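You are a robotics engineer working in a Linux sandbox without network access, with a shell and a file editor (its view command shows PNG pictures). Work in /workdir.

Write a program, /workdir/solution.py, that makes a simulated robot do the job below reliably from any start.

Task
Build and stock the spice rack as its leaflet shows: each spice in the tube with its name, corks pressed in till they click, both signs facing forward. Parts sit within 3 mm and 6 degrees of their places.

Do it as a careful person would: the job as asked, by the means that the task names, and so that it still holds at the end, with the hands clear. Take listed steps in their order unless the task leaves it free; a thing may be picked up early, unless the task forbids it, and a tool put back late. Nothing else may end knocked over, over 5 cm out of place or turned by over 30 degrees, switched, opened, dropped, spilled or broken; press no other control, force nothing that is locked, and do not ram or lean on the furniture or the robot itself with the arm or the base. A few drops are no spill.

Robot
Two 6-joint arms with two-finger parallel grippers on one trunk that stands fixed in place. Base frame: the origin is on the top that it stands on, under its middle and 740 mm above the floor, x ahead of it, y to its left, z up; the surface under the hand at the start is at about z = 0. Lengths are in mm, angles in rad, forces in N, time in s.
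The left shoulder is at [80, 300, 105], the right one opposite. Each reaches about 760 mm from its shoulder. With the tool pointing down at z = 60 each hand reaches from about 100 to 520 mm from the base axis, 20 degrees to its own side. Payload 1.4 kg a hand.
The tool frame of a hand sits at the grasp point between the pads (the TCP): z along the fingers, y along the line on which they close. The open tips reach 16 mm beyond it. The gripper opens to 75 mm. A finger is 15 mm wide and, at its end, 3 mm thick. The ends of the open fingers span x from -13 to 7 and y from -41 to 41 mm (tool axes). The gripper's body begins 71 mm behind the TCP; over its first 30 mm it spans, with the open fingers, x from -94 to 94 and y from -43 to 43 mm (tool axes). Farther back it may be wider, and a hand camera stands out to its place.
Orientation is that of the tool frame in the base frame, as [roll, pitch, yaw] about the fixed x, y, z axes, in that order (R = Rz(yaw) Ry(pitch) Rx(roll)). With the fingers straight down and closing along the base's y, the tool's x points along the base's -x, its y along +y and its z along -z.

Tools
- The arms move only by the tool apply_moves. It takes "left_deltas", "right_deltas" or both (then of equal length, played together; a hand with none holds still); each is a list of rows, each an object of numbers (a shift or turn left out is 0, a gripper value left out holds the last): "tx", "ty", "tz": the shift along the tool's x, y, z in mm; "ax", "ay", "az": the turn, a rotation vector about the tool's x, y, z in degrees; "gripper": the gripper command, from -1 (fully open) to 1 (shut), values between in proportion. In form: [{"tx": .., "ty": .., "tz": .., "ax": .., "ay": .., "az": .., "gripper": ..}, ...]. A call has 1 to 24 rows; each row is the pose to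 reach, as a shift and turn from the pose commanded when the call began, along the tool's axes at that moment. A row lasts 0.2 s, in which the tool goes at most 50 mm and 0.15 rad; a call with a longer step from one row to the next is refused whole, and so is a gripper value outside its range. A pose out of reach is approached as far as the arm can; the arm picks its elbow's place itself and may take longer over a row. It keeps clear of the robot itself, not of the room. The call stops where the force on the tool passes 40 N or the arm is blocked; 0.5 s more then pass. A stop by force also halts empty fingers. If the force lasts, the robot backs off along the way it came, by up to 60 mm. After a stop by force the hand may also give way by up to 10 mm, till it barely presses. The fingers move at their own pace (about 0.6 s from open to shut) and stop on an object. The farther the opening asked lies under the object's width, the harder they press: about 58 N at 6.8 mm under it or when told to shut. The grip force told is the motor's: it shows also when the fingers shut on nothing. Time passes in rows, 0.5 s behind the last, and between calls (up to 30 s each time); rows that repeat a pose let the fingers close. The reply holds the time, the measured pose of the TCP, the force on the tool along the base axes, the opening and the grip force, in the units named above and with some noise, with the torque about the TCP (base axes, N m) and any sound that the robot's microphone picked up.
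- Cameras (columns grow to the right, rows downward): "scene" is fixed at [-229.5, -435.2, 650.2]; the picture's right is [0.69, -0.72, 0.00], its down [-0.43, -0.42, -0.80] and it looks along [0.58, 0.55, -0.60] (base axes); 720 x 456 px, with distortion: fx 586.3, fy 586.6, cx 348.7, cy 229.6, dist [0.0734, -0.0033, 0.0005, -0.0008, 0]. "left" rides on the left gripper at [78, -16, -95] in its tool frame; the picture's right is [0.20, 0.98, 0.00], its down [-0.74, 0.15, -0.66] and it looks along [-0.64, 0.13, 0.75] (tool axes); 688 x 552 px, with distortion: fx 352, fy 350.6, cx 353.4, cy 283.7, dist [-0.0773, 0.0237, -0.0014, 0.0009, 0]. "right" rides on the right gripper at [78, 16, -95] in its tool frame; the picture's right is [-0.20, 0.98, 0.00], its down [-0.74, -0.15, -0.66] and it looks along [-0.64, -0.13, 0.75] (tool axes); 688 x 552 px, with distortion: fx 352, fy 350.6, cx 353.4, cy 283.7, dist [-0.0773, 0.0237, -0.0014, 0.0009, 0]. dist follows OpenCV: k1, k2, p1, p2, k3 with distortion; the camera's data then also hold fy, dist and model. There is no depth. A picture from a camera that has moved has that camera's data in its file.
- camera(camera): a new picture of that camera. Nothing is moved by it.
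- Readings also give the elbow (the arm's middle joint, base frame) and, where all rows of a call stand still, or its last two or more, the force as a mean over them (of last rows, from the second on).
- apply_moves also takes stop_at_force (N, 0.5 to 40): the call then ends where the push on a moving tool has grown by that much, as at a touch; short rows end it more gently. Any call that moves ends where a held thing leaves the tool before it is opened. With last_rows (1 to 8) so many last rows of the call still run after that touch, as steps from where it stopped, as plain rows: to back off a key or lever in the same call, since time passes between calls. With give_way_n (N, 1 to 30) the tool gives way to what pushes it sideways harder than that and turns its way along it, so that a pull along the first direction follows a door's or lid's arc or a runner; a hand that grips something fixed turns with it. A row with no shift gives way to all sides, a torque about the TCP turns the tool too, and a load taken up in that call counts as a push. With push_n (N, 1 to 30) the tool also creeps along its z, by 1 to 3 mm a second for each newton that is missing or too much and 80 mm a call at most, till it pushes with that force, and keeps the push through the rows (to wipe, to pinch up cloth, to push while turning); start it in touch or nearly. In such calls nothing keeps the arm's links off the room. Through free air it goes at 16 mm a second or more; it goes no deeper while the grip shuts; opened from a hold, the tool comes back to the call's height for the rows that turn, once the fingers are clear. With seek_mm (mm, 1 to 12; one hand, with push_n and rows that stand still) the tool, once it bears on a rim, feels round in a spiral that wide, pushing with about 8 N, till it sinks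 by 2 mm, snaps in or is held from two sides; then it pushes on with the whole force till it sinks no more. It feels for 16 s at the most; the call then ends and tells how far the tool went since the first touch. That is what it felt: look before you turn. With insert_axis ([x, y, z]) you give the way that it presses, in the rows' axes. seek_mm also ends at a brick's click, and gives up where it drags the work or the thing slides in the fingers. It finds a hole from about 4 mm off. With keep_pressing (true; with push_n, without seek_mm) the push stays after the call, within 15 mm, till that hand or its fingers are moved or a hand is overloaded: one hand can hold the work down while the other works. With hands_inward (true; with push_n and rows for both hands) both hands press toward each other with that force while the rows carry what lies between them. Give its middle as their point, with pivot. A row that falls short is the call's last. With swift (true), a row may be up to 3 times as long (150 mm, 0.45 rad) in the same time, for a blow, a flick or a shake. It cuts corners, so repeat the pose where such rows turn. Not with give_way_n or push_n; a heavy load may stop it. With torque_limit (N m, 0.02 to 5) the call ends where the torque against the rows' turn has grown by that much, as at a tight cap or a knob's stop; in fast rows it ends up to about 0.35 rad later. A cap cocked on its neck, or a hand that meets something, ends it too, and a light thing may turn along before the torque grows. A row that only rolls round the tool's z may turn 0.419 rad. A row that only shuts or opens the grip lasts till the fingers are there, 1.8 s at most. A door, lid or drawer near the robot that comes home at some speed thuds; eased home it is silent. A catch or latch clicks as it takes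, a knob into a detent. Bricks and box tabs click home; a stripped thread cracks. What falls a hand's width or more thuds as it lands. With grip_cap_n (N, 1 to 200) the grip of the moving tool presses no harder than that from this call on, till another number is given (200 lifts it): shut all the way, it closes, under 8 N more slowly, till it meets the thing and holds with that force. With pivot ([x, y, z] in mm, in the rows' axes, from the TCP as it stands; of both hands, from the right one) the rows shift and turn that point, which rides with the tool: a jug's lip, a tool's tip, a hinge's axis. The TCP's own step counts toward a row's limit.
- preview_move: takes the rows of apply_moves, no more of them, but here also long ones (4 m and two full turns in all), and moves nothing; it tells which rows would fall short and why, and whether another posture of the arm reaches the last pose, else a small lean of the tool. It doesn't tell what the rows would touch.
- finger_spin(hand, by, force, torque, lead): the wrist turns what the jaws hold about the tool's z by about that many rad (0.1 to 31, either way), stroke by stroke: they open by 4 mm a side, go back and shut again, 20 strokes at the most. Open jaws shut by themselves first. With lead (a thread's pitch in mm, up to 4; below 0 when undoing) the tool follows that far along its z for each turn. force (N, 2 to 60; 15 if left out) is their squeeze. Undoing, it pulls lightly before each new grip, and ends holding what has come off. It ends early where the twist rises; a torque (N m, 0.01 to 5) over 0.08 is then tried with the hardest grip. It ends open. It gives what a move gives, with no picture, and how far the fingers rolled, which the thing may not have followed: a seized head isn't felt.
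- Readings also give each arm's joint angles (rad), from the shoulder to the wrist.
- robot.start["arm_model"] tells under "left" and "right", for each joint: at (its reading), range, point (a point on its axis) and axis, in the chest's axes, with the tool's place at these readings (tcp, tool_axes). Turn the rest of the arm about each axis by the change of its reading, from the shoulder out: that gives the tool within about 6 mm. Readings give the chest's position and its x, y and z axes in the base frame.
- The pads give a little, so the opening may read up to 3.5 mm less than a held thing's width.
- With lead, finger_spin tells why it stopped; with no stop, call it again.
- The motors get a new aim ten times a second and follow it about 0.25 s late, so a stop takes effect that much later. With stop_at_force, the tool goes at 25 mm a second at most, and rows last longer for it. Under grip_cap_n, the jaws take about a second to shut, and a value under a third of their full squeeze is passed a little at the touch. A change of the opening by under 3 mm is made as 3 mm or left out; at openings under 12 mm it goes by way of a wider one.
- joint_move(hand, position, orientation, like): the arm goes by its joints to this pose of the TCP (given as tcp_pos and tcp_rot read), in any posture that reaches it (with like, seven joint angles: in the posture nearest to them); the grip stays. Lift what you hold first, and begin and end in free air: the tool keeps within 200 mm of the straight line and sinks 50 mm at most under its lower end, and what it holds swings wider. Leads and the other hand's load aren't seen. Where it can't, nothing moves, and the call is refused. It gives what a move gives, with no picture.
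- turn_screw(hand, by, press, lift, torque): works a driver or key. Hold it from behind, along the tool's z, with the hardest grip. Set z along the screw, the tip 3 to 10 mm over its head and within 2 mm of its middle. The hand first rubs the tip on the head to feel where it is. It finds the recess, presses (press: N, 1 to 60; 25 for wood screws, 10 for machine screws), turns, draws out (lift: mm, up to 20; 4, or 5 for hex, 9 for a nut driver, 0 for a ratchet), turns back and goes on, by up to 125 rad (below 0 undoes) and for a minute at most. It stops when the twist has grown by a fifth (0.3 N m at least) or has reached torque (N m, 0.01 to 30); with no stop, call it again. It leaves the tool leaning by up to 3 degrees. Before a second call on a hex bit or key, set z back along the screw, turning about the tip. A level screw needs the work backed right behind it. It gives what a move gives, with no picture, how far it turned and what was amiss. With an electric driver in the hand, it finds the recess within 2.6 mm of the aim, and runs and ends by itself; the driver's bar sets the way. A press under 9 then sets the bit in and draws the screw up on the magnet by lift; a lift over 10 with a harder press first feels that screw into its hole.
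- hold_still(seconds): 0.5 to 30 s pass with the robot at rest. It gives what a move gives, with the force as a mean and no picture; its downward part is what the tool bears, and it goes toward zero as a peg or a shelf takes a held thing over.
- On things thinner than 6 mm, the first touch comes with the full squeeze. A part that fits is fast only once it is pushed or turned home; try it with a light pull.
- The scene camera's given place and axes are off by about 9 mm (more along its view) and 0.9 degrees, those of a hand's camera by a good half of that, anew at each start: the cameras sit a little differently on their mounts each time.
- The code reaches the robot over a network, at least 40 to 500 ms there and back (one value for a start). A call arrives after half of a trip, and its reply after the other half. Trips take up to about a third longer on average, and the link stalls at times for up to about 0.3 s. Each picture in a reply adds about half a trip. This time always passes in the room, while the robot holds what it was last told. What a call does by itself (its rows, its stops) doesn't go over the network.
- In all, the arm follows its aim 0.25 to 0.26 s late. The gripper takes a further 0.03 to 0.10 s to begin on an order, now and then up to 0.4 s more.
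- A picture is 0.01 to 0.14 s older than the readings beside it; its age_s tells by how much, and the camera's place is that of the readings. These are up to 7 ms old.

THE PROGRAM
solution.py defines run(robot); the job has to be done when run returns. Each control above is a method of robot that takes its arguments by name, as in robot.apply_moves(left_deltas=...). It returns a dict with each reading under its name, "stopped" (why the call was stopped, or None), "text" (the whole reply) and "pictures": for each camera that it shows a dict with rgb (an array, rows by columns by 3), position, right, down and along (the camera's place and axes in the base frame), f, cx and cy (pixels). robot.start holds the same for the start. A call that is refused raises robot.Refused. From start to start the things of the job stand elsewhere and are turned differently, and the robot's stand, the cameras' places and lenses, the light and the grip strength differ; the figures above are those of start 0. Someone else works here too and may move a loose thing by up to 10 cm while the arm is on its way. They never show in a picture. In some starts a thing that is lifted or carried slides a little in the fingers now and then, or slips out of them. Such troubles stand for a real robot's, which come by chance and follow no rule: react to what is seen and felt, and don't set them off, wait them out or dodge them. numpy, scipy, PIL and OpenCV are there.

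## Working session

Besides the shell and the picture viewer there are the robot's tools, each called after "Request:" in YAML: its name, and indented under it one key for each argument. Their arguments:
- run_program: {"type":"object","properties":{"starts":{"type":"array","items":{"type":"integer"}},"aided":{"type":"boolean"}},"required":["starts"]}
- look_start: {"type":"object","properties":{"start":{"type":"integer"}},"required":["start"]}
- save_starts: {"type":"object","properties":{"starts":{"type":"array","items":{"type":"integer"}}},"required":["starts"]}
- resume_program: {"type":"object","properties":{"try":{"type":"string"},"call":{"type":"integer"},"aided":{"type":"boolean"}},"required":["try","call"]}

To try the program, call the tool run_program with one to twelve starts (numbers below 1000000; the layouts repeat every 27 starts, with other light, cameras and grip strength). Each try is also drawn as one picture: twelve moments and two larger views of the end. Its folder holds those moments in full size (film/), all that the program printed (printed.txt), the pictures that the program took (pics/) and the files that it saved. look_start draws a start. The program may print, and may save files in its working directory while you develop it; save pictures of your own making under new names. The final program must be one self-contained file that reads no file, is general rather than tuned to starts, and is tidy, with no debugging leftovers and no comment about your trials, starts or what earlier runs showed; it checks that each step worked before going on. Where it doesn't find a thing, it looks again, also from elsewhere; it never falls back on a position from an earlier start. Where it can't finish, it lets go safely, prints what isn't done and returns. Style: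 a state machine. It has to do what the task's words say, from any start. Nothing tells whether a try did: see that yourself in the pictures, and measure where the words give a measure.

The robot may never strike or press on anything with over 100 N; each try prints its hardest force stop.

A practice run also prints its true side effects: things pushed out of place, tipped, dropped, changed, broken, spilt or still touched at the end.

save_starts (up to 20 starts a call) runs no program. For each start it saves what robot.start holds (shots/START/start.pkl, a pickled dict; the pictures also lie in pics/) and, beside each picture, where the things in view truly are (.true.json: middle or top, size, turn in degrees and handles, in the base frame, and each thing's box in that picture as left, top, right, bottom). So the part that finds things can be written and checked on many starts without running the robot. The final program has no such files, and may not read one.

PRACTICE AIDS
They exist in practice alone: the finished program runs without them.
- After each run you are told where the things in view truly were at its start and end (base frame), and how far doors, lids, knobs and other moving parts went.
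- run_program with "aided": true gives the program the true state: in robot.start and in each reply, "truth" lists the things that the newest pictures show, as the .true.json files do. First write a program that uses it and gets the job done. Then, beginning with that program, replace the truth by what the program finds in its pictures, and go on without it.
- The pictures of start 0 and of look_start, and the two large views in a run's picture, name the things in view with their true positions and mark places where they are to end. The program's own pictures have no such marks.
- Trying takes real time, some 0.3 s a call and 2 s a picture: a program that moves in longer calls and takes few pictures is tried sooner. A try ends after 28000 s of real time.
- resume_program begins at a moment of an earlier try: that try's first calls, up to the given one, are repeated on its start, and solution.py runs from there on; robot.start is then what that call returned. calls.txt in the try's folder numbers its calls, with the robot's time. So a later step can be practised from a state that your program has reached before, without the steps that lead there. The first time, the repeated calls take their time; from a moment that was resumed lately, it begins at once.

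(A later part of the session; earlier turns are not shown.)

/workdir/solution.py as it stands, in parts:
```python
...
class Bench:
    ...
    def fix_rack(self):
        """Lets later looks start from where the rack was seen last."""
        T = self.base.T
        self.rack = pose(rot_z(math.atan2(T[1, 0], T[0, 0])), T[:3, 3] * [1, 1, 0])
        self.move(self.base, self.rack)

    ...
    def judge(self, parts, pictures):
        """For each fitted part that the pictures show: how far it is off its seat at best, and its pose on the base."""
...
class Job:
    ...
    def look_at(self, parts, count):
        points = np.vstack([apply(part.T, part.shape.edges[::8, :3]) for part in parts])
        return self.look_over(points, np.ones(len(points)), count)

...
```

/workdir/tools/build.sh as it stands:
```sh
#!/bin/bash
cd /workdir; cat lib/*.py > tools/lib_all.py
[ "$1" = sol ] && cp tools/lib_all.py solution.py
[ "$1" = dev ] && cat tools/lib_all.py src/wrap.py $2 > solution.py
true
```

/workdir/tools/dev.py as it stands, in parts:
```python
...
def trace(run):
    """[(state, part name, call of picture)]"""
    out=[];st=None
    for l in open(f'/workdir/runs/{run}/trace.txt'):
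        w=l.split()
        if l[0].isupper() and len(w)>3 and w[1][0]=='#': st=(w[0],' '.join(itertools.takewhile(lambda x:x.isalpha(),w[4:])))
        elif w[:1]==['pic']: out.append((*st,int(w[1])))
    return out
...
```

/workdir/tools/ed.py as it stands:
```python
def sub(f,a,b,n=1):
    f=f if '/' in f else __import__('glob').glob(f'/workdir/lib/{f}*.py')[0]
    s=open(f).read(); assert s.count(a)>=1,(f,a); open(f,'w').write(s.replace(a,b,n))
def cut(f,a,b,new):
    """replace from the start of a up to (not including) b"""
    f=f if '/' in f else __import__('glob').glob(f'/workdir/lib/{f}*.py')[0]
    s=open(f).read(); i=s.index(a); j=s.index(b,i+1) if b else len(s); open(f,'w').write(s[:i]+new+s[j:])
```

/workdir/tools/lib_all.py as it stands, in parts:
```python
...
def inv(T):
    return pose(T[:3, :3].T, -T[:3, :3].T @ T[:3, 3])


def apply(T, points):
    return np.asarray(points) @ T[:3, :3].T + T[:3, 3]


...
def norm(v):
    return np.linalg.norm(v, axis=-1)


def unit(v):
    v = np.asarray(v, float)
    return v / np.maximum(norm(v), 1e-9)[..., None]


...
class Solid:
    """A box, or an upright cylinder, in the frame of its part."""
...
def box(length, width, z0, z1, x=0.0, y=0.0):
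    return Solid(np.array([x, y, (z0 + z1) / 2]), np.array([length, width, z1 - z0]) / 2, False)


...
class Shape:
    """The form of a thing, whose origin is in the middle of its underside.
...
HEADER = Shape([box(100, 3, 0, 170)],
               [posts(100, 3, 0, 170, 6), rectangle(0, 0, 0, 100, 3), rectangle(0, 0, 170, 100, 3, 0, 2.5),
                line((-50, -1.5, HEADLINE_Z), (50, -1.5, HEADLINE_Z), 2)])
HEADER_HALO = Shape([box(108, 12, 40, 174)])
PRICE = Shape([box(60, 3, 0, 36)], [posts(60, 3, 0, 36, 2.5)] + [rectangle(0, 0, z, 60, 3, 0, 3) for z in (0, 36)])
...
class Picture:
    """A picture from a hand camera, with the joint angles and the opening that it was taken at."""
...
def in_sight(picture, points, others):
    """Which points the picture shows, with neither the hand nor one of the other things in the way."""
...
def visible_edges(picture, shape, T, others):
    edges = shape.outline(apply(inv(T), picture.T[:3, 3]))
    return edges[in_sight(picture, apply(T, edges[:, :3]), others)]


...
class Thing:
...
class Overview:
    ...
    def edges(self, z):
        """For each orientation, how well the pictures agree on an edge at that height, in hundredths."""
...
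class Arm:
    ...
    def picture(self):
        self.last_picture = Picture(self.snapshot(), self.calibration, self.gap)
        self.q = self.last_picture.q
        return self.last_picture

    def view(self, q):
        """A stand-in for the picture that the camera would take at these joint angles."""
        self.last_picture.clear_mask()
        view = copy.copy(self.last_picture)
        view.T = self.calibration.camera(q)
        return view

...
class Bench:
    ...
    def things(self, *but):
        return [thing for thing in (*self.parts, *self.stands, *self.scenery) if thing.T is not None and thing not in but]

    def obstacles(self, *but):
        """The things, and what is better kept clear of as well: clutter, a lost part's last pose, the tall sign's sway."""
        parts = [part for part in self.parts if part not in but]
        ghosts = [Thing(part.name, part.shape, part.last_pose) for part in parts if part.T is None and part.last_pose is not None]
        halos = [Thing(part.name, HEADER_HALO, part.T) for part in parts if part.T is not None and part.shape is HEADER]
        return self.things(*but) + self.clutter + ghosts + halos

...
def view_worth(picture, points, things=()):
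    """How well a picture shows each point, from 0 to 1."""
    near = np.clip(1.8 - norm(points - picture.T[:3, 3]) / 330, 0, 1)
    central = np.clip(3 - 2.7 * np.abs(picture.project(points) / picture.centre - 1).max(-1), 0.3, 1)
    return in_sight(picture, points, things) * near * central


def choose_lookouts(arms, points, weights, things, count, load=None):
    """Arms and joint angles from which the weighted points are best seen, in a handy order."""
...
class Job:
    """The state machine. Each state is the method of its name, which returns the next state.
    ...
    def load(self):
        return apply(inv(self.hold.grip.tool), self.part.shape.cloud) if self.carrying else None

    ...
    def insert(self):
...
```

```bash
cd /workdir && python - <<'EOF'
import re,glob,collections
C=collections.defaultdict(list)
for f in sorted(glob.glob('runs/04[13]_start*/trace.txt')):
    L=open(f).read().split('\n')
    st=None;seen=set()
    for l in L:
        m=re.match(r'([A-Z_]+) #(\d+) t(\d+) r(\d+) ?(.*)',l)
        if m:
            st=m.group(1);seen=set();continue
        m=re.match(r'\s+judge:(.*?) +sup ([\d.]+) n +(\d+)',l)
        if m and st=='CHECK':
            if m.group(1) in seen: 
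                C[m.group(1)][-1]=C[m.group(1)][-1]+('again',)
                continue
            seen.add(m.group(1))
            C[m.group(1)].append((float(m.group(2)),int(m.group(3))))
for k,v in C.items():
    print(k,len(v),'low n',sum(x[1]<35 for x in v),'again',sum(len(x)>2 for x in v),'minsup',min(x[0] for x in v), [x[:2] for x in v if len(x)>2][:8])
EOF
sed -n 1,200p src/wrap.py
```

```text
left upright 24 low n 0 again 0 minsup 0.64 []
right upright 24 low n 0 again 0 minsup 0.57 []
top rail 24 low n 0 again 0 minsup 0.7 []
red tube 24 low n 0 again 0 minsup 0.57 []
blue tube 24 low n 0 again 1 minsup 0.39 [(0.39, 100)]
green tube 24 low n 0 again 0 minsup 0.58 []
cinnamon 24 low n 24 again 0 minsup 0.36 []
vanilla 24 low n 23 again 0 minsup 0.32 []
lemongrass 24 low n 24 again 0 minsup 0.34 []
cork of the red tube 24 low n 0 again 0 minsup 0.6 []
cork of the blue tube 24 low n 0 again 0 minsup 0.69 []
cork of the green tube 24 low n 0 again 0 minsup 0.64 []
price sign 24 low n 0 again 0 minsup 0.68 []
header sign 25 low n 1 again 3 minsup 0.33 [(0.35, 61), (0.75, 25), (0.33, 55)]


# ======================= dev wrapper =======================
import re, pickle, time, os, traceback, sys, resource
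np.set_printoptions(precision=1,suppress=True,linewidth=200)
LOGF=open('trace.txt','w');TRUTH={};NC=[0];ST={'t':0,'n':0};t00=time.time()
def L(*a): print(*[np.round(x,2) if isinstance(x,(float,np.floating)) else x for x in a],file=LOGF,flush=True)
def err(T,G): return np.r_[T[:3,3]-G[:3,3],np.degrees(turn_vector(T[:3,:3]@G[:3,:3].T))]
class Rec:
    def __init__(s,r): s.r=r; s.start=r.start; s.Refused=r.Refused
    def __getattr__(s,n):
        def f(**k):
            NC[0]+=1
            try: o=getattr(s.r,n)(**k)
            except s.Refused as e: L('   REFUSED',n,e);raise
            if 't' in o: ST['t']=o['t']
            if o.get('stopped'): L('   STOPPED',NC[0],o['stopped'])
            if o.get('heard'): L('   heard',NC[0],o['heard'],sys._getframe(3).f_locals.get('force',''))
            if 'short by' in o.get('text','') and (n!='preview_move' or 'no clear' in o['text']): L('   short',n,NC[0],re.search('.{0,60}short by.{0,60}',o['text'])[0])
            if n=='camera':
                ST['n']+=1;ST['truth']=o.get('truth')
                pickle.dump({k:v for k,v in o['pictures'][k['camera']].items() if k!='rgb'}|{'truth':o.get('truth')},open('pd/%03d.pkl'%NC[0],'wb'))
            return o
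        return f
_locate=locate;_widely=locate_widely;QUIET=[False];SHOT=[0]
def locate(pictures,shape,T,spread,others,slacks=(),frame=None):
    R,f=_locate(pictures,shape,T,spread,others,slacks,frame);f.spread=spread
    if sys._getframe(1).f_code.co_name not in('locate_widely','<genexpr>'): mark(pictures,shape,R,f,others,sys._getframe(1))
    return R,f
def locate_widely(picture,shape,T,spreads,others,frame,*a):
    R,f=_widely(picture,shape,T,spreads,others,frame,*a);mark([picture],shape,R,f,others,sys._getframe(1));return R,f
def mark(pictures,shape,R,f,others,fr):
    if QUIET[0]: return
    who=fr.f_code.co_name
    L('    %-12s sup %.2f n %3d'%(who+(':'+fr.f_locals['part'].name if who=='judge' else ''),f.support,f.count),f.x*f.spread*[1,1,1,57.3,57.3,57.3],'w%g'%f.spread[0])
    for p in pictures[-1:]:
        if not hasattr(p,'marks'): p.marks=[]
        p.marks.append(p.project(apply(R,visible_edges(p,shape,R,others)[:,:3])))
_picture=Arm.picture
def flush_marks(arm):
    p=arm.last_picture
    if p is not None and hasattr(p,'marks'):
        im=p.rgb[...,::-1].copy()
        for uv,c in zip(p.marks,itertools.cycle([(0,255,0),(255,0,255),(0,255,255),(255,255,0)])):
            for u,v in uv: cv2.circle(im,(int(u*16),int(v*16)),10,c,-1,cv2.LINE_AA,4)
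        cv2.imwrite('mk/%03d.jpg'%p.call,im[::-1,::-1]);del p.marks
def picture(arm):
    flush_marks(arm);p=_picture(arm);p.call=NC[0]
    pickle.dump((arm.hand,arm.gap),open('pd/%03d.gap'%NC[0],'wb'))
    if not QUIET[0]: L('   pic',NC[0])
    return p
Arm.picture=picture
class Abort(BaseException): pass
LIMIT=[10,1100]
def wrap_state(name):
    f=getattr(Job,name)
    def g(self):
        if ST.get('tr',0)>LIMIT[0] or NC[0]>LIMIT[1] or os.path.exists('/workdir/STOP'): raise Abort('dev limit')
        QUIET[0]=name in('survey','search','wake')
        if name not in('choose','insert','withdraw','press'): L(name.upper(),'#%d t%d r%d'%(NC[0],ST['t'],time.time()-t00),getattr(self.wanted if name=='search' else self.part,'name',''),
           *([self.part.T[:3,3]] if name=='reach' else [self.pecks] if name=='aim' else []))
        if name=='choose':
            pickle.dump(([(a.calibration.__dict__,a.q,a.aim,a.bias) for a in self.arms],[(t.T,getattr(t,'fitted',0),t.last_place) for t in self.bench.parts+self.bench.stands],[(t.shape.solids[0].centre,t.shape.solids[0].half,t.T) for t in self.bench.scenery[3:]]),open('pd/%03d.state'%NC[0],'wb'))
        try: return f(self)
        except (Trouble,self.arm.robot.Refused) as e: L('  TROUBLE',e);ST['tr']=ST.get('tr',0)+1;raise
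        except Exception as e: L('  TROUBLE BUG',traceback.format_exc());raise Abort(traceback.format_exc()[-400:])
    setattr(Job,name,g)
for s in State:
    if s is not State.DONE: wrap_state(s.name.lower())
def after(cls,name,say):
    f=getattr(cls,name)
    def g(self,*a,**k):
        r=f(self,*a,**k);say(self,r,*a,**k);return r
    setattr(cls,name,g)
def rel(j): return err(j.hold.part_pose(),j.hold.T)
after(Job,'sink',lambda j,r,h,*a:L('   sink',h,r,rel(j),np.array(j.hold.nudge)[:2]))
after(Bench,'tube_sway',lambda b,r,*a:L('   sway',r))
after(Bench,'locate_sign',lambda b,r,p,s,T:(L('   lean',sys._getframe(2).f_code.co_name[:3],round(-apply(inv(T)@r[0],85*Z)[1],1)),mark([p],s.shape,*r,b.things(s),sys._getframe(2))))
after(Job,'press',lambda j,r:L('   pressed',rel(j)))
after(Arm,'open_to',lambda a,r,g:sys._getframe(2).f_code.co_name=='balance' and L('   balanced',rel(sys._getframe(2).f_locals['self'])))
after(Arm,'shut',lambda a,r,s:L('   gap',a.gap))
after(Bench,'assign',lambda b,r,ps,ss:ps and L('   sightings',ps[0].name,' '.join('%d@%d,%d,%d(%d,%d)'%(100*s.support,*s.T[:3,3],*(100*s.tint)) for s in ss)))
after(Job,'plan',lambda j,r,p,*a,**k:L('   plan',p.name,'NONE' if not r else '|'.join('%s%d(%.1f,%.1f)'%(l.pick.arm.hand[0],math.degrees(math.acos(-l.place.tool()[2,2])),l.pick.cost,l.place.cost) for l in r),'cpu%d'%time.process_time()))
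_follow=Arm.follow
def follow(arm,way,pace=.8):
    _follow(arm,way,pace)
    e=np.degrees(arm.q-arm.aim)
    if np.abs(e).max()>1.5: L('   follow lag',e)
Arm.follow=follow
NAMES={'rack base':'rack base','rack upright':'upright','top rail':'rail','red-labelled tube':'red tube','blue-labelled tube':'blue tube','green-labelled tube':'green tube','long cinnamon bark':'cinnamon','vanilla pod bundle':'vanilla','lemongrass stalk':'lemongrass','cork stopper':'cork','header sign':'header sign','price sign':'price sign'}
def run(robot):
    for d in('pd','mk'): os.makedirs(d,exist_ok=True)
    robot=Rec(robot);job=Job(robot)
    if "HOOK" in globals():
        try: HOOK(job)
        except SystemExit: return
    try: job.run()
    except Abort as e: print('ABORT',e)
    for a in job.arms: flush_marks(a)
    L('END t%d r%d cpu%d mem%d calls%d'%(ST['t'],time.time()-t00,time.process_time(),resource.getrusage(0).ru_maxrss/1024,NC[0]))
after(Job,'look_at_grip',lambda j,r:sys._getframe(2).f_code.co_name=='caught' and L('   wiggle',rel(j)))
after(Job,'caught',lambda j,r:L('   caught',r))
after(Job,'centre',lambda j,r:L('   centred',NC[0],rel(j),np.array(j.hold.nudge)[:2]))
```

```bash
cd /workdir && cp -r lib lib_043b && cat > /tmp/e1.py <<'EOF'
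from ed import *
sub('30',"HEADER_HALO = Shape([box(108, 12, 40, 174)])","HEADER_HALO = Shape([box(108, 12, 40, 174)], screens=HEADER.solids)")
sub('80','''    """How well a picture shows each point, from 0 to 1."""
    near = np.clip(1.8 - norm(points - picture.T[:3, 3]) / 330, 0, 1)
''','''    """How well a picture shows each point, from 0 to 1. A point may lie on the near side of one of the things."""
    to_eye = picture.T[:3, 3] - points
    near = np.clip(1.8 - norm(to_eye) / 330, 0, 1)
''')
sub('80',"    return in_sight(picture, points, things) * near * central","    return in_sight(picture, points + 3 * unit(to_eye), things) * near * central")
EOF
PYTHONPATH=tools python /tmp/e1.py && cat > /tmp/own2.py <<'EOF'
import sys,pickle,glob,time
sys.path.insert(0,'/workdir/tools')
from lib_all import *
class R:
    Refused=Exception
    start=pickle.load(open(sorted(glob.glob('/workdir/shots/*/start.pkl'))[0],'rb'))
for run in ('043_start263','043_start259','041_start236'):
    f=sorted(glob.glob('/workdir/runs/%s/pd/*.state'%run))[-1]
    A,P,S=pickle.load(open(f,'rb'))
    job=Job(R())
    for a,(c,q,aim,bias) in zip(job.arms,A):
        a.calibration.__dict__.update(c)
    b=job.bench
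    for t,(T,fit,lp) in zip(b.parts+b.stands,P):
        t.T=T;t.fitted=fit
    for c,h,T in S: b.scenery.append(Thing('leaflet',Shape([Solid(c,h,False)]),T))
    b.rack=b.base.T
    print(run,b.base.T[:3,3].round())
    for parts in [[p] for p in b.parts[1:]]+[b.parts]:
        t=time.time()
        pts=np.vstack([apply(p.T,p.shape.edges[::8,:3]) for p in parts])
        ch=choose_lookouts(job.arms,pts,np.ones(len(pts)),b.obstacles(),2 if len(parts)==1 else 3)
        print('  ',parts[0].name if len(parts)==1 else 'all','%.1fs'%(time.time()-t),[(a.hand[0],(apply(inv(b.base.T),a.view(q).T[:3,3])).round().astype(int).tolist(),round(float(view_worth(a.view(q),pts,b.obstacles()).mean()),2),
              len(visible_edges(a.view(q),parts[0].shape,parts[0].T,b.things(parts[0])))) for a,q in ch])
EOF
tools/py /tmp/own2.py
```

```text
043_start263 [377. 280.  -0.]Traceback (most recent call last):
  File "/tmp/own2.py", line 22, in <module>
    ch=choose_lookouts(job.arms,pts,np.ones(len(pts)),b.obstacles(),2 if len(parts)==1 else 3)
  File "/workdir/tools/lib_all.py", line 2211, in choose_lookouts
    worth = np.array([view_worth(arm.view(q), points) for arm, q in options])
                                 ~~~~~~~~^^^
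  File "/workdir/tools/lib_all.py", line 1456, in view
    self.last_picture.clear_mask()
    ^^^^^^^^^^^^^^^^^^^^^^^^^^^^
AttributeError: 'NoneType' object has no attribute 'clear_mask'
```

```bash
cd /workdir && sed -n 1,110p lib/70_arm.py; grep -n "class Picture" -A70 lib/40_vision.py
```

```text
# ---------------------------------------------------------------------------------------------
# An arm
# ---------------------------------------------------------------------------------------------

MOST_ROWS = 24
SHAKE = np.array([0.6, 1, -1, 0.7, -0.7, 0.6]) * DEG


class Trouble(Exception):
    """A step didn't work."""


class Stopped(Trouble):
    """The robot ended a move early."""


def floats(values):
    return [float(v) for v in values]


def drawn_back(T, out, up, back, lean):
    """A tool pose that is higher, farther back from the direction out and leaning more (in degrees)."""
    return pose(turn(np.cross(out, Z) * lean * DEG) @ T[:3, :3], T[:3, 3] + up * Z - back * out)


class Arm:
    """Moves an arm to true poses. q holds its joint readings and aim the joint angles that it was last told.

    barred lists the joint angles that it can't take, and shunned those at which the present part gave trouble.
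    """

    def __init__(self, robot, hand):
        self.robot, self.hand = robot, hand
        self.heard = ""
        self.note(robot.start)
        self.aim = self.q
        self.bias = np.zeros(6)
        self.anchored = False
        self.barred, self.shunned = [], []
        self.calibration = Calibration(hand, np.eye(4))
        self.last_picture = None

    def note(self, reply):
        R = Rotation.from_euler("xyz", reply[f"{self.hand}_tcp_rot"]).as_matrix()
        self.q = inverse(self.hand, pose(R, reply[f"{self.hand}_tcp_pos"]))
        self.gap = reply[f"{self.hand}_finger_gap"]
        self.heard += str(reply.get("heard", ""))
        return reply

    def flange(self, q):
        return links(self.hand, q)[-1]

    @property
    def T(self):
        return self.calibration.tool(self.q)

    def angles(self, T):
        q = self.calibration.angles(T)
        if q is None:
            raise Trouble(f"a pose is out of the {self.hand} arm's reach")
        return q

    def anchor(self):
        """Tells the arm to stay where it is, so that its command is known exactly."""
        T, aim = self.flange(self.q), self.q
        side = -SIDE[self.hand]
        like = np.insert(self.q * [side, 1, 1, 1, side, side] + [0, 0, 0, 0, math.pi / 2, 0], 2, 0)
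        with contextlib.suppress(self.robot.Refused):
            reply = self.note(self.robot.joint_move(hand=self.hand, position=floats(T[:3, 3]), like=floats(like),
                                                    orientation=floats(Rotation.from_matrix(T[:3, :3]).as_euler("xyz"))))
            self.aim, self.bias, self.anchored = aim, np.zeros(6), not reply["stopped"]

    def rows(self, aims):
        back = inv(self.flange(self.aim))
        steps = (untwist(back @ self.flange(q)) / [1, 1, 1, DEG, DEG, DEG] for q in aims)
        return [dict(zip(("tx", "ty", "tz", "ax", "ay", "az"), floats(step))) for step in steps]

    def can_reach(self, q, other_parked):
        """Asks whether the arm may go to these joint angles with the other arm parked, and bars them if not."""
        answer = self.robot.preview_move(**{f"{self.hand}_deltas": self.rows(np.linspace(self.aim, q, 7)[1:])})["text"]
        refused = "no clear posture" in answer and (other_parked or "other arm" not in answer)
        if refused:
            self.barred.append(q)
        return not refused

    def play(self, aims, grip=None, **options):
        """Plays one row for each set of joint angles."""
        aims = np.clip(aims, JOINT_LOW, JOINT_HIGH)
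        for first in range(0, len(aims), MOST_ROWS):
            some = aims[first:first + MOST_ROWS]
            rows = self.rows(some)
            if grip is not None:
                rows[0]["gripper"] = float(grip)
            reply = self.note(self.robot.apply_moves(**{f"{self.hand}_deltas": rows}, **options))
            self.aim = some[-1]
            fell_short = "short by" in reply["text"]
            if fell_short:
                self.barred.append(self.q)
                self.shunned.append(aims[-1])
            if fell_short or reply["stopped"]:
                self.aim, self.anchored = self.q, False
                raise Stopped(f"the {self.hand} arm didn't get through: {reply['stopped'] or 'it fell short'}")

    def follow(self, way, pace=0.8):
        """Goes through joint angles, starting and ending gently. If it ends well off its aim, its command is in doubt."""
        way = np.array([self.aim, *(q + self.bias for q in way)])
        fine = np.vstack([way[:1]] + [np.linspace(a, b, 9)[1:] for a, b in zip(way, way[1:])])
        steps = [untwist(inv(self.flange(a)) @ self.flange(b)) for a, b in zip(fine, fine[1:])]
        along = np.r_[0, np.cumsum([max(norm(s[:3]) / 45, norm(s[3:]) / 0.135, 1e-6) for s in steps])] / pace
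34:class Picture:
35-    """A picture from a hand camera, with the joint angles and the opening that it was taken at."""
36-
37-    def __init__(self, data, calibration, gap):
38-        self.rgb = np.ascontiguousarray(data["rgb"], np.uint8)
39-        self.focal = np.array([data["f"], data.get("fy", data["f"])], float)
40-        self.centre = np.array([data["cx"], data["cy"]], float)
41-        self.dist = np.array(data.get("dist", np.zeros(5)), float)
42-        self.calibration = calibration
43-        self.hand = calibration.hand
44-        self.gap = gap
45-        self.q = inverse(self.hand, told_pose(data) @ inv(calibration.told_mount))
46-        self.T = calibration.camera(self.q)
47-        self.clear = None
48-
49-    @functools.lru_cache(7)
50-    def smooth(self):
51-        return cv2.GaussianBlur(self.rgb.astype(np.float32), (0, 0), 0.8)
52-
53-    def pixels(self, c):
54-        """The pixels of points given in the camera's frame."""
55-        n = np.clip(c[..., :2] / np.maximum(c[..., 2:], 1.0), -3, 3)
56-        x, y = n[..., 0], n[..., 1]
57-        k1, k2, p1, p2, k3 = self.dist
58-        r2 = x * x + y * y
59-        gain = 1 + r2 * (k1 + r2 * (k2 + r2 * k3))
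60-        bent = np.stack([x * gain + 2 * p1 * x * y + p2 * (r2 + 2 * x * x),
61-                         y * gain + 2 * p2 * x * y + p1 * (r2 + 2 * y * y)], -1)
62-        return np.where(c[..., 2:] > 1.0, bent * self.focal + self.centre, -1e3)
63-
64-    def project(self, points):
65-        return self.pixels((points - self.T[:3, 3]) @ self.T[:3, :3])
66-
67-    def rays(self, uv):
68-        K = np.array([[self.focal[0], 0, self.centre[0]], [0, self.focal[1], self.centre[1]], [0, 0, 1]])
69-        return cv2.undistortPoints(np.asarray(uv, float)[:, None], K, self.dist)[:, 0]
70-
71-    def index(self, uv):
72-        h, w = self.rgb.shape[:2]
73-        return np.clip(uv[..., 1] + 0.5, 0, h - 1).astype(int), np.clip(uv[..., 0] + 0.5, 0, w - 1).astype(int)
74-
75-    def clear_mask(self):
76-        """Where the picture isn't covered by the hand that took it."""
77-        if self.clear is None:
78-            covered = np.zeros(self.rgb.shape[:2], np.uint8)
79-            for piece in fingers(self.gap) + list(PALM_PIECES):
80-                uv = self.pixels(apply(inv(self.calibration.mount), piece))
81-                cv2.fillConvexPoly(covered, cv2.convexHull(np.rint(uv[uv[:, 0] != -1e3]).astype(np.int32)), 1)
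82-            covered[[0, -1]] = covered[:, [0, -1]] = 1
83-            self.clear = cv2.dilate(covered, np.ones((9, 9), np.uint8)) == 0
84-        return self.clear
85-
86-    def shows(self, uv):
87-        return self.clear_mask()[self.index(uv)]
88-
89-    def before_hand(self, points, uv):
90-        """Which of the points, with their pixels, lie between the camera and the hand."""
91-        inside = ((uv > 5) & (uv < np.array(self.rgb.shape[1::-1]) - 6)).all(-1)
92-        return inside & (apply(self.calibration.mount @ inv(self.T), points)[..., 0] > 8)
93-
94-    @functools.lru_cache(14)
95-    def edge_strength(self, slack):
96-        """For each orientation, how clear an edge runs within so many pixels, from 0 to 255."""
97-        disc = cv2.getStructuringElement(cv2.MORPH_ELLIPSE, (2 * slack + 1, 2 * slack + 1))
98-        return np.stack([cv2.GaussianBlur(cv2.dilate((255 * e).astype(np.uint8), disc), (0, 0), 0.3 + slack / 2)
99-                         for e in edge_maps(self.smooth(), 0.03)])
100-
101-    def edge_score(self, c, along, slack):
102-        """How clear the edges are at samples that are given in the camera's frame."""
103-        uv = self.pixels(c)
104-        d = along[..., :2] * c[..., 2:] - c[..., :2] * along[..., 2:]
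```

```bash
cd /workdir && python - <<'EOF'
s=open('/tmp/own2.py').read()
s=s.replace("        a.calibration.__dict__.update(c)\n","""        a.calibration.__dict__.update(c)
        a.last_picture=Picture(R.start['pictures'][a.hand],a.calibration,40)
""")
open('/tmp/own2.py','w').write(s)
EOF
tools/py /tmp/own2.py
```

```text
043_start263 [377. 280.  -0.]
   left upright 0.8s [('l', [-196, -214, 231], 0.42, 38), ('l', [-258, 90, 319], 0.32, 37)]
   right upright 0.9s [('l', [187, -123, 291], 0.43, 32), ('r', [152, -174, 274], 0.4, 30)]
   top rail 0.6s [('l', [-53, -182, 283], 0.72, 220), ('l', [-179, -145, 209], 0.79, 223)]
   red tube 0.9s [('l', [-65, -212, 271], 0.17, 58), ('l', [-215, -124, 254], 0.15, 38)]
   blue tube 0.9s [('l', [-196, -214, 231], 0.16, 63), ('r', [238, -159, 186], 0.17, 60)]
   green tube 1.0s [('l', [69, -220, 233], 0.21, 70), ('l', [-173, -189, 252], 0.15, 54)]
   cinnamon 0.7s [('l', [-179, -145, 209], 0.4, 35), ('l', [-215, -124, 254], 0.4, 25)]
   vanilla 0.9s [('l', [-179, -145, 209], 0.34, 51), ('r', [238, -159, 186], 0.25, 61)]
   lemongrass 0.8s [('r', [239, -172, 207], 0.38, 30), ('r', [238, -159, 186], 0.39, 34)]
   cork of the red tube 0.6s [('l', [-62, -172, 319], 0.76, 155), ('l', [-194, -102, 327], 0.75, 155)]
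   cork of the blue tube 0.7s [('l', [125, 26, 325], 0.68, 148), ('l', [-61, -142, 196], 0.72, 144)]
   cork of the green tube 0.7s [('l', [187, -123, 291], 0.72, 158), ('l', [-71, -82, 304], 0.76, 153)]
   price sign 0.7s [('l', [93, -101, 303], 0.47, 69), ('l', [-179, -145, 209], 0.48, 69)]
   header sign 0.7s [('l', [180, -111, 243], 0.59, 180), ('l', [-158, -10, 302], 0.67, 210)]
   all 1.4s [('l', [-65, -212, 271], 0.38, 131), ('l', [-173, -189, 252], 0.39, 162), ('r', [239, -172, 207], 0.34, 142)]
043_start259 [358. 416.  -0.]
   left upright 0.7s [('l', [31, -201, 224], 0.4, 32), ('l', [-165, -256, 258], 0.37, 33)]
   right upright 0.7s [('l', [244, 71, 321], 0.37, 34), ('l', [-29, -195, 228], 0.4, 31)]
   top rail 0.5s [('l', [94, -180, 270], 0.75, 219), ('l', [-29, -195, 228], 0.8, 228)]
   red tube 0.8s [('l', [-29, -195, 228], 0.19, 67), ('l', [-22, -295, 237], 0.17, 74)]
   blue tube 0.8s [('l', [-29, -195, 228], 0.19, 67), ('l', [28, -219, 250], 0.21, 66)]
   green tube 0.8s [('l', [26, -249, 246], 0.17, 71), ('l', [28, -219, 250], 0.16, 67)]
   cinnamon 0.6s [('l', [110, -142, 210], 0.4, 35), ('l', [-86, -220, 208], 0.39, 32)]
   vanilla 0.7s [('l', [231, -208, 185], 0.21, 63), ('l', [-83, -280, 219], 0.23, 59)]
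   lemongrass 0.7s [('l', [231, -208, 185], 0.37, 39), ('l', [-83, -280, 219], 0.32, 39)]
   cork of the red tube 0.6s [('l', [-66, -160, 296], 0.76, 155), ('l', [39, -137, 285], 0.76, 156)]
   cork of the blue tube 0.6s [('l', [98, -138, 288], 0.76, 156), ('l', [-131, -78, 321], 0.76, 153)]
   cork of the green tube 0.6s [('l', [39, -179, 290], 0.76, 158), ('l', [-131, -78, 321], 0.72, 158)]
   price sign 0.6s [('l', [-66, -160, 296], 0.45, 69), ('l', [61, -76, 285], 0.49, 70)]
   header sign 0.6s [('l', [212, -50, 274], 0.61, 193), ('l', [-81, -20, 365], 0.64, 210)]
   all 1.1s [('l', [39, -179, 290], 0.4, 130), ('l', [28, -219, 250], 0.38, 131), ('l', [-83, -280, 219], 0.35, 151)]
041_start236 [376. 279.   1.]
   left upright 0.7s [('l', [-193, -211, 220], 0.43, 38), ('l', [-256, 98, 312], 0.31, 37)]
   right upright 0.9s [('l', [238, -54, 249], 0.42, 36), ('r', [223, -187, 236], 0.41, 39)]
   top rail 0.5s [('l', [-50, -178, 272], 0.75, 221), ('l', [-175, -143, 199], 0.8, 224)]
   red tube 0.8s [('l', [-59, -208, 261], 0.18, 59), ('l', [-212, -120, 244], 0.15, 39)]
   blue tube 0.9s [('l', [-175, -143, 199], 0.19, 54), ('r', [236, -149, 185], 0.17, 57)]
   green tube 1.0s [('l', [77, -216, 225], 0.21, 69), ('l', [-175, -143, 199], 0.18, 53)]
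   cinnamon 0.7s [('l', [-175, -143, 199], 0.4, 35), ('l', [-212, -120, 244], 0.4, 25)]
   vanilla 0.8s [('l', [-175, -143, 199], 0.35, 56), ('r', [236, -149, 185], 0.25, 61)]
   lemongrass 0.8s [('r', [238, -163, 205], 0.39, 30), ('r', [236, -149, 185], 0.4, 34)]
   cork of the red tube 0.6s [('l', [-67, -166, 312], 0.76, 155), ('l', [-196, -96, 318], 0.76, 155)]
   cork of the blue tube 0.7s [('l', [-11, -191, 322], 0.73, 156), ('l', [-57, -136, 186], 0.72, 143)]
   cork of the green tube 0.7s [('l', [-69, -75, 294], 0.76, 154), ('l', [-50, -178, 272], 0.72, 154)]
   price sign 0.7s [('l', [100, -100, 293], 0.48, 69), ('l', [-175, -143, 199], 0.49, 69)]
   header sign 0.7s [('l', [183, -102, 234], 0.59, 181), ('l', [-160, -9, 290], 0.67, 210)]
   all 1.3s [('l', [-59, -208, 261], 0.4, 130), ('l', [-167, -188, 242], 0.42, 163), ('r', [238, -163, 205], 0.36, 146)]
```

```bash
cd /workdir && cat > src/h44.py <<'EOF'

_check=Job.check
def check(self):
    r=_check(self)
    p=self.part
    if p.fitted and (p.shape is HEADER or p.name in('lemongrass','cinnamon','cork of the blue tube','right upright')):
        L('SECOND #%d t0 r0 %s'%(NC[0],p.name))
        v=self.bench.judge([p],self.look_at([p],2)).get(p)
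        L('   second',p.name,None if v is None else v.miss, None if v is None else apply(inv(p.seat)@v.on_base,p.shape.middle)-p.shape.middle)
        self.bench.fix_rack()
    return r
Job.check=check
EOF
tools/build.sh dev src/h44.py && python -c "import ast;ast.parse(open('/workdir/solution.py').read())"
```

```text
(no output)
```

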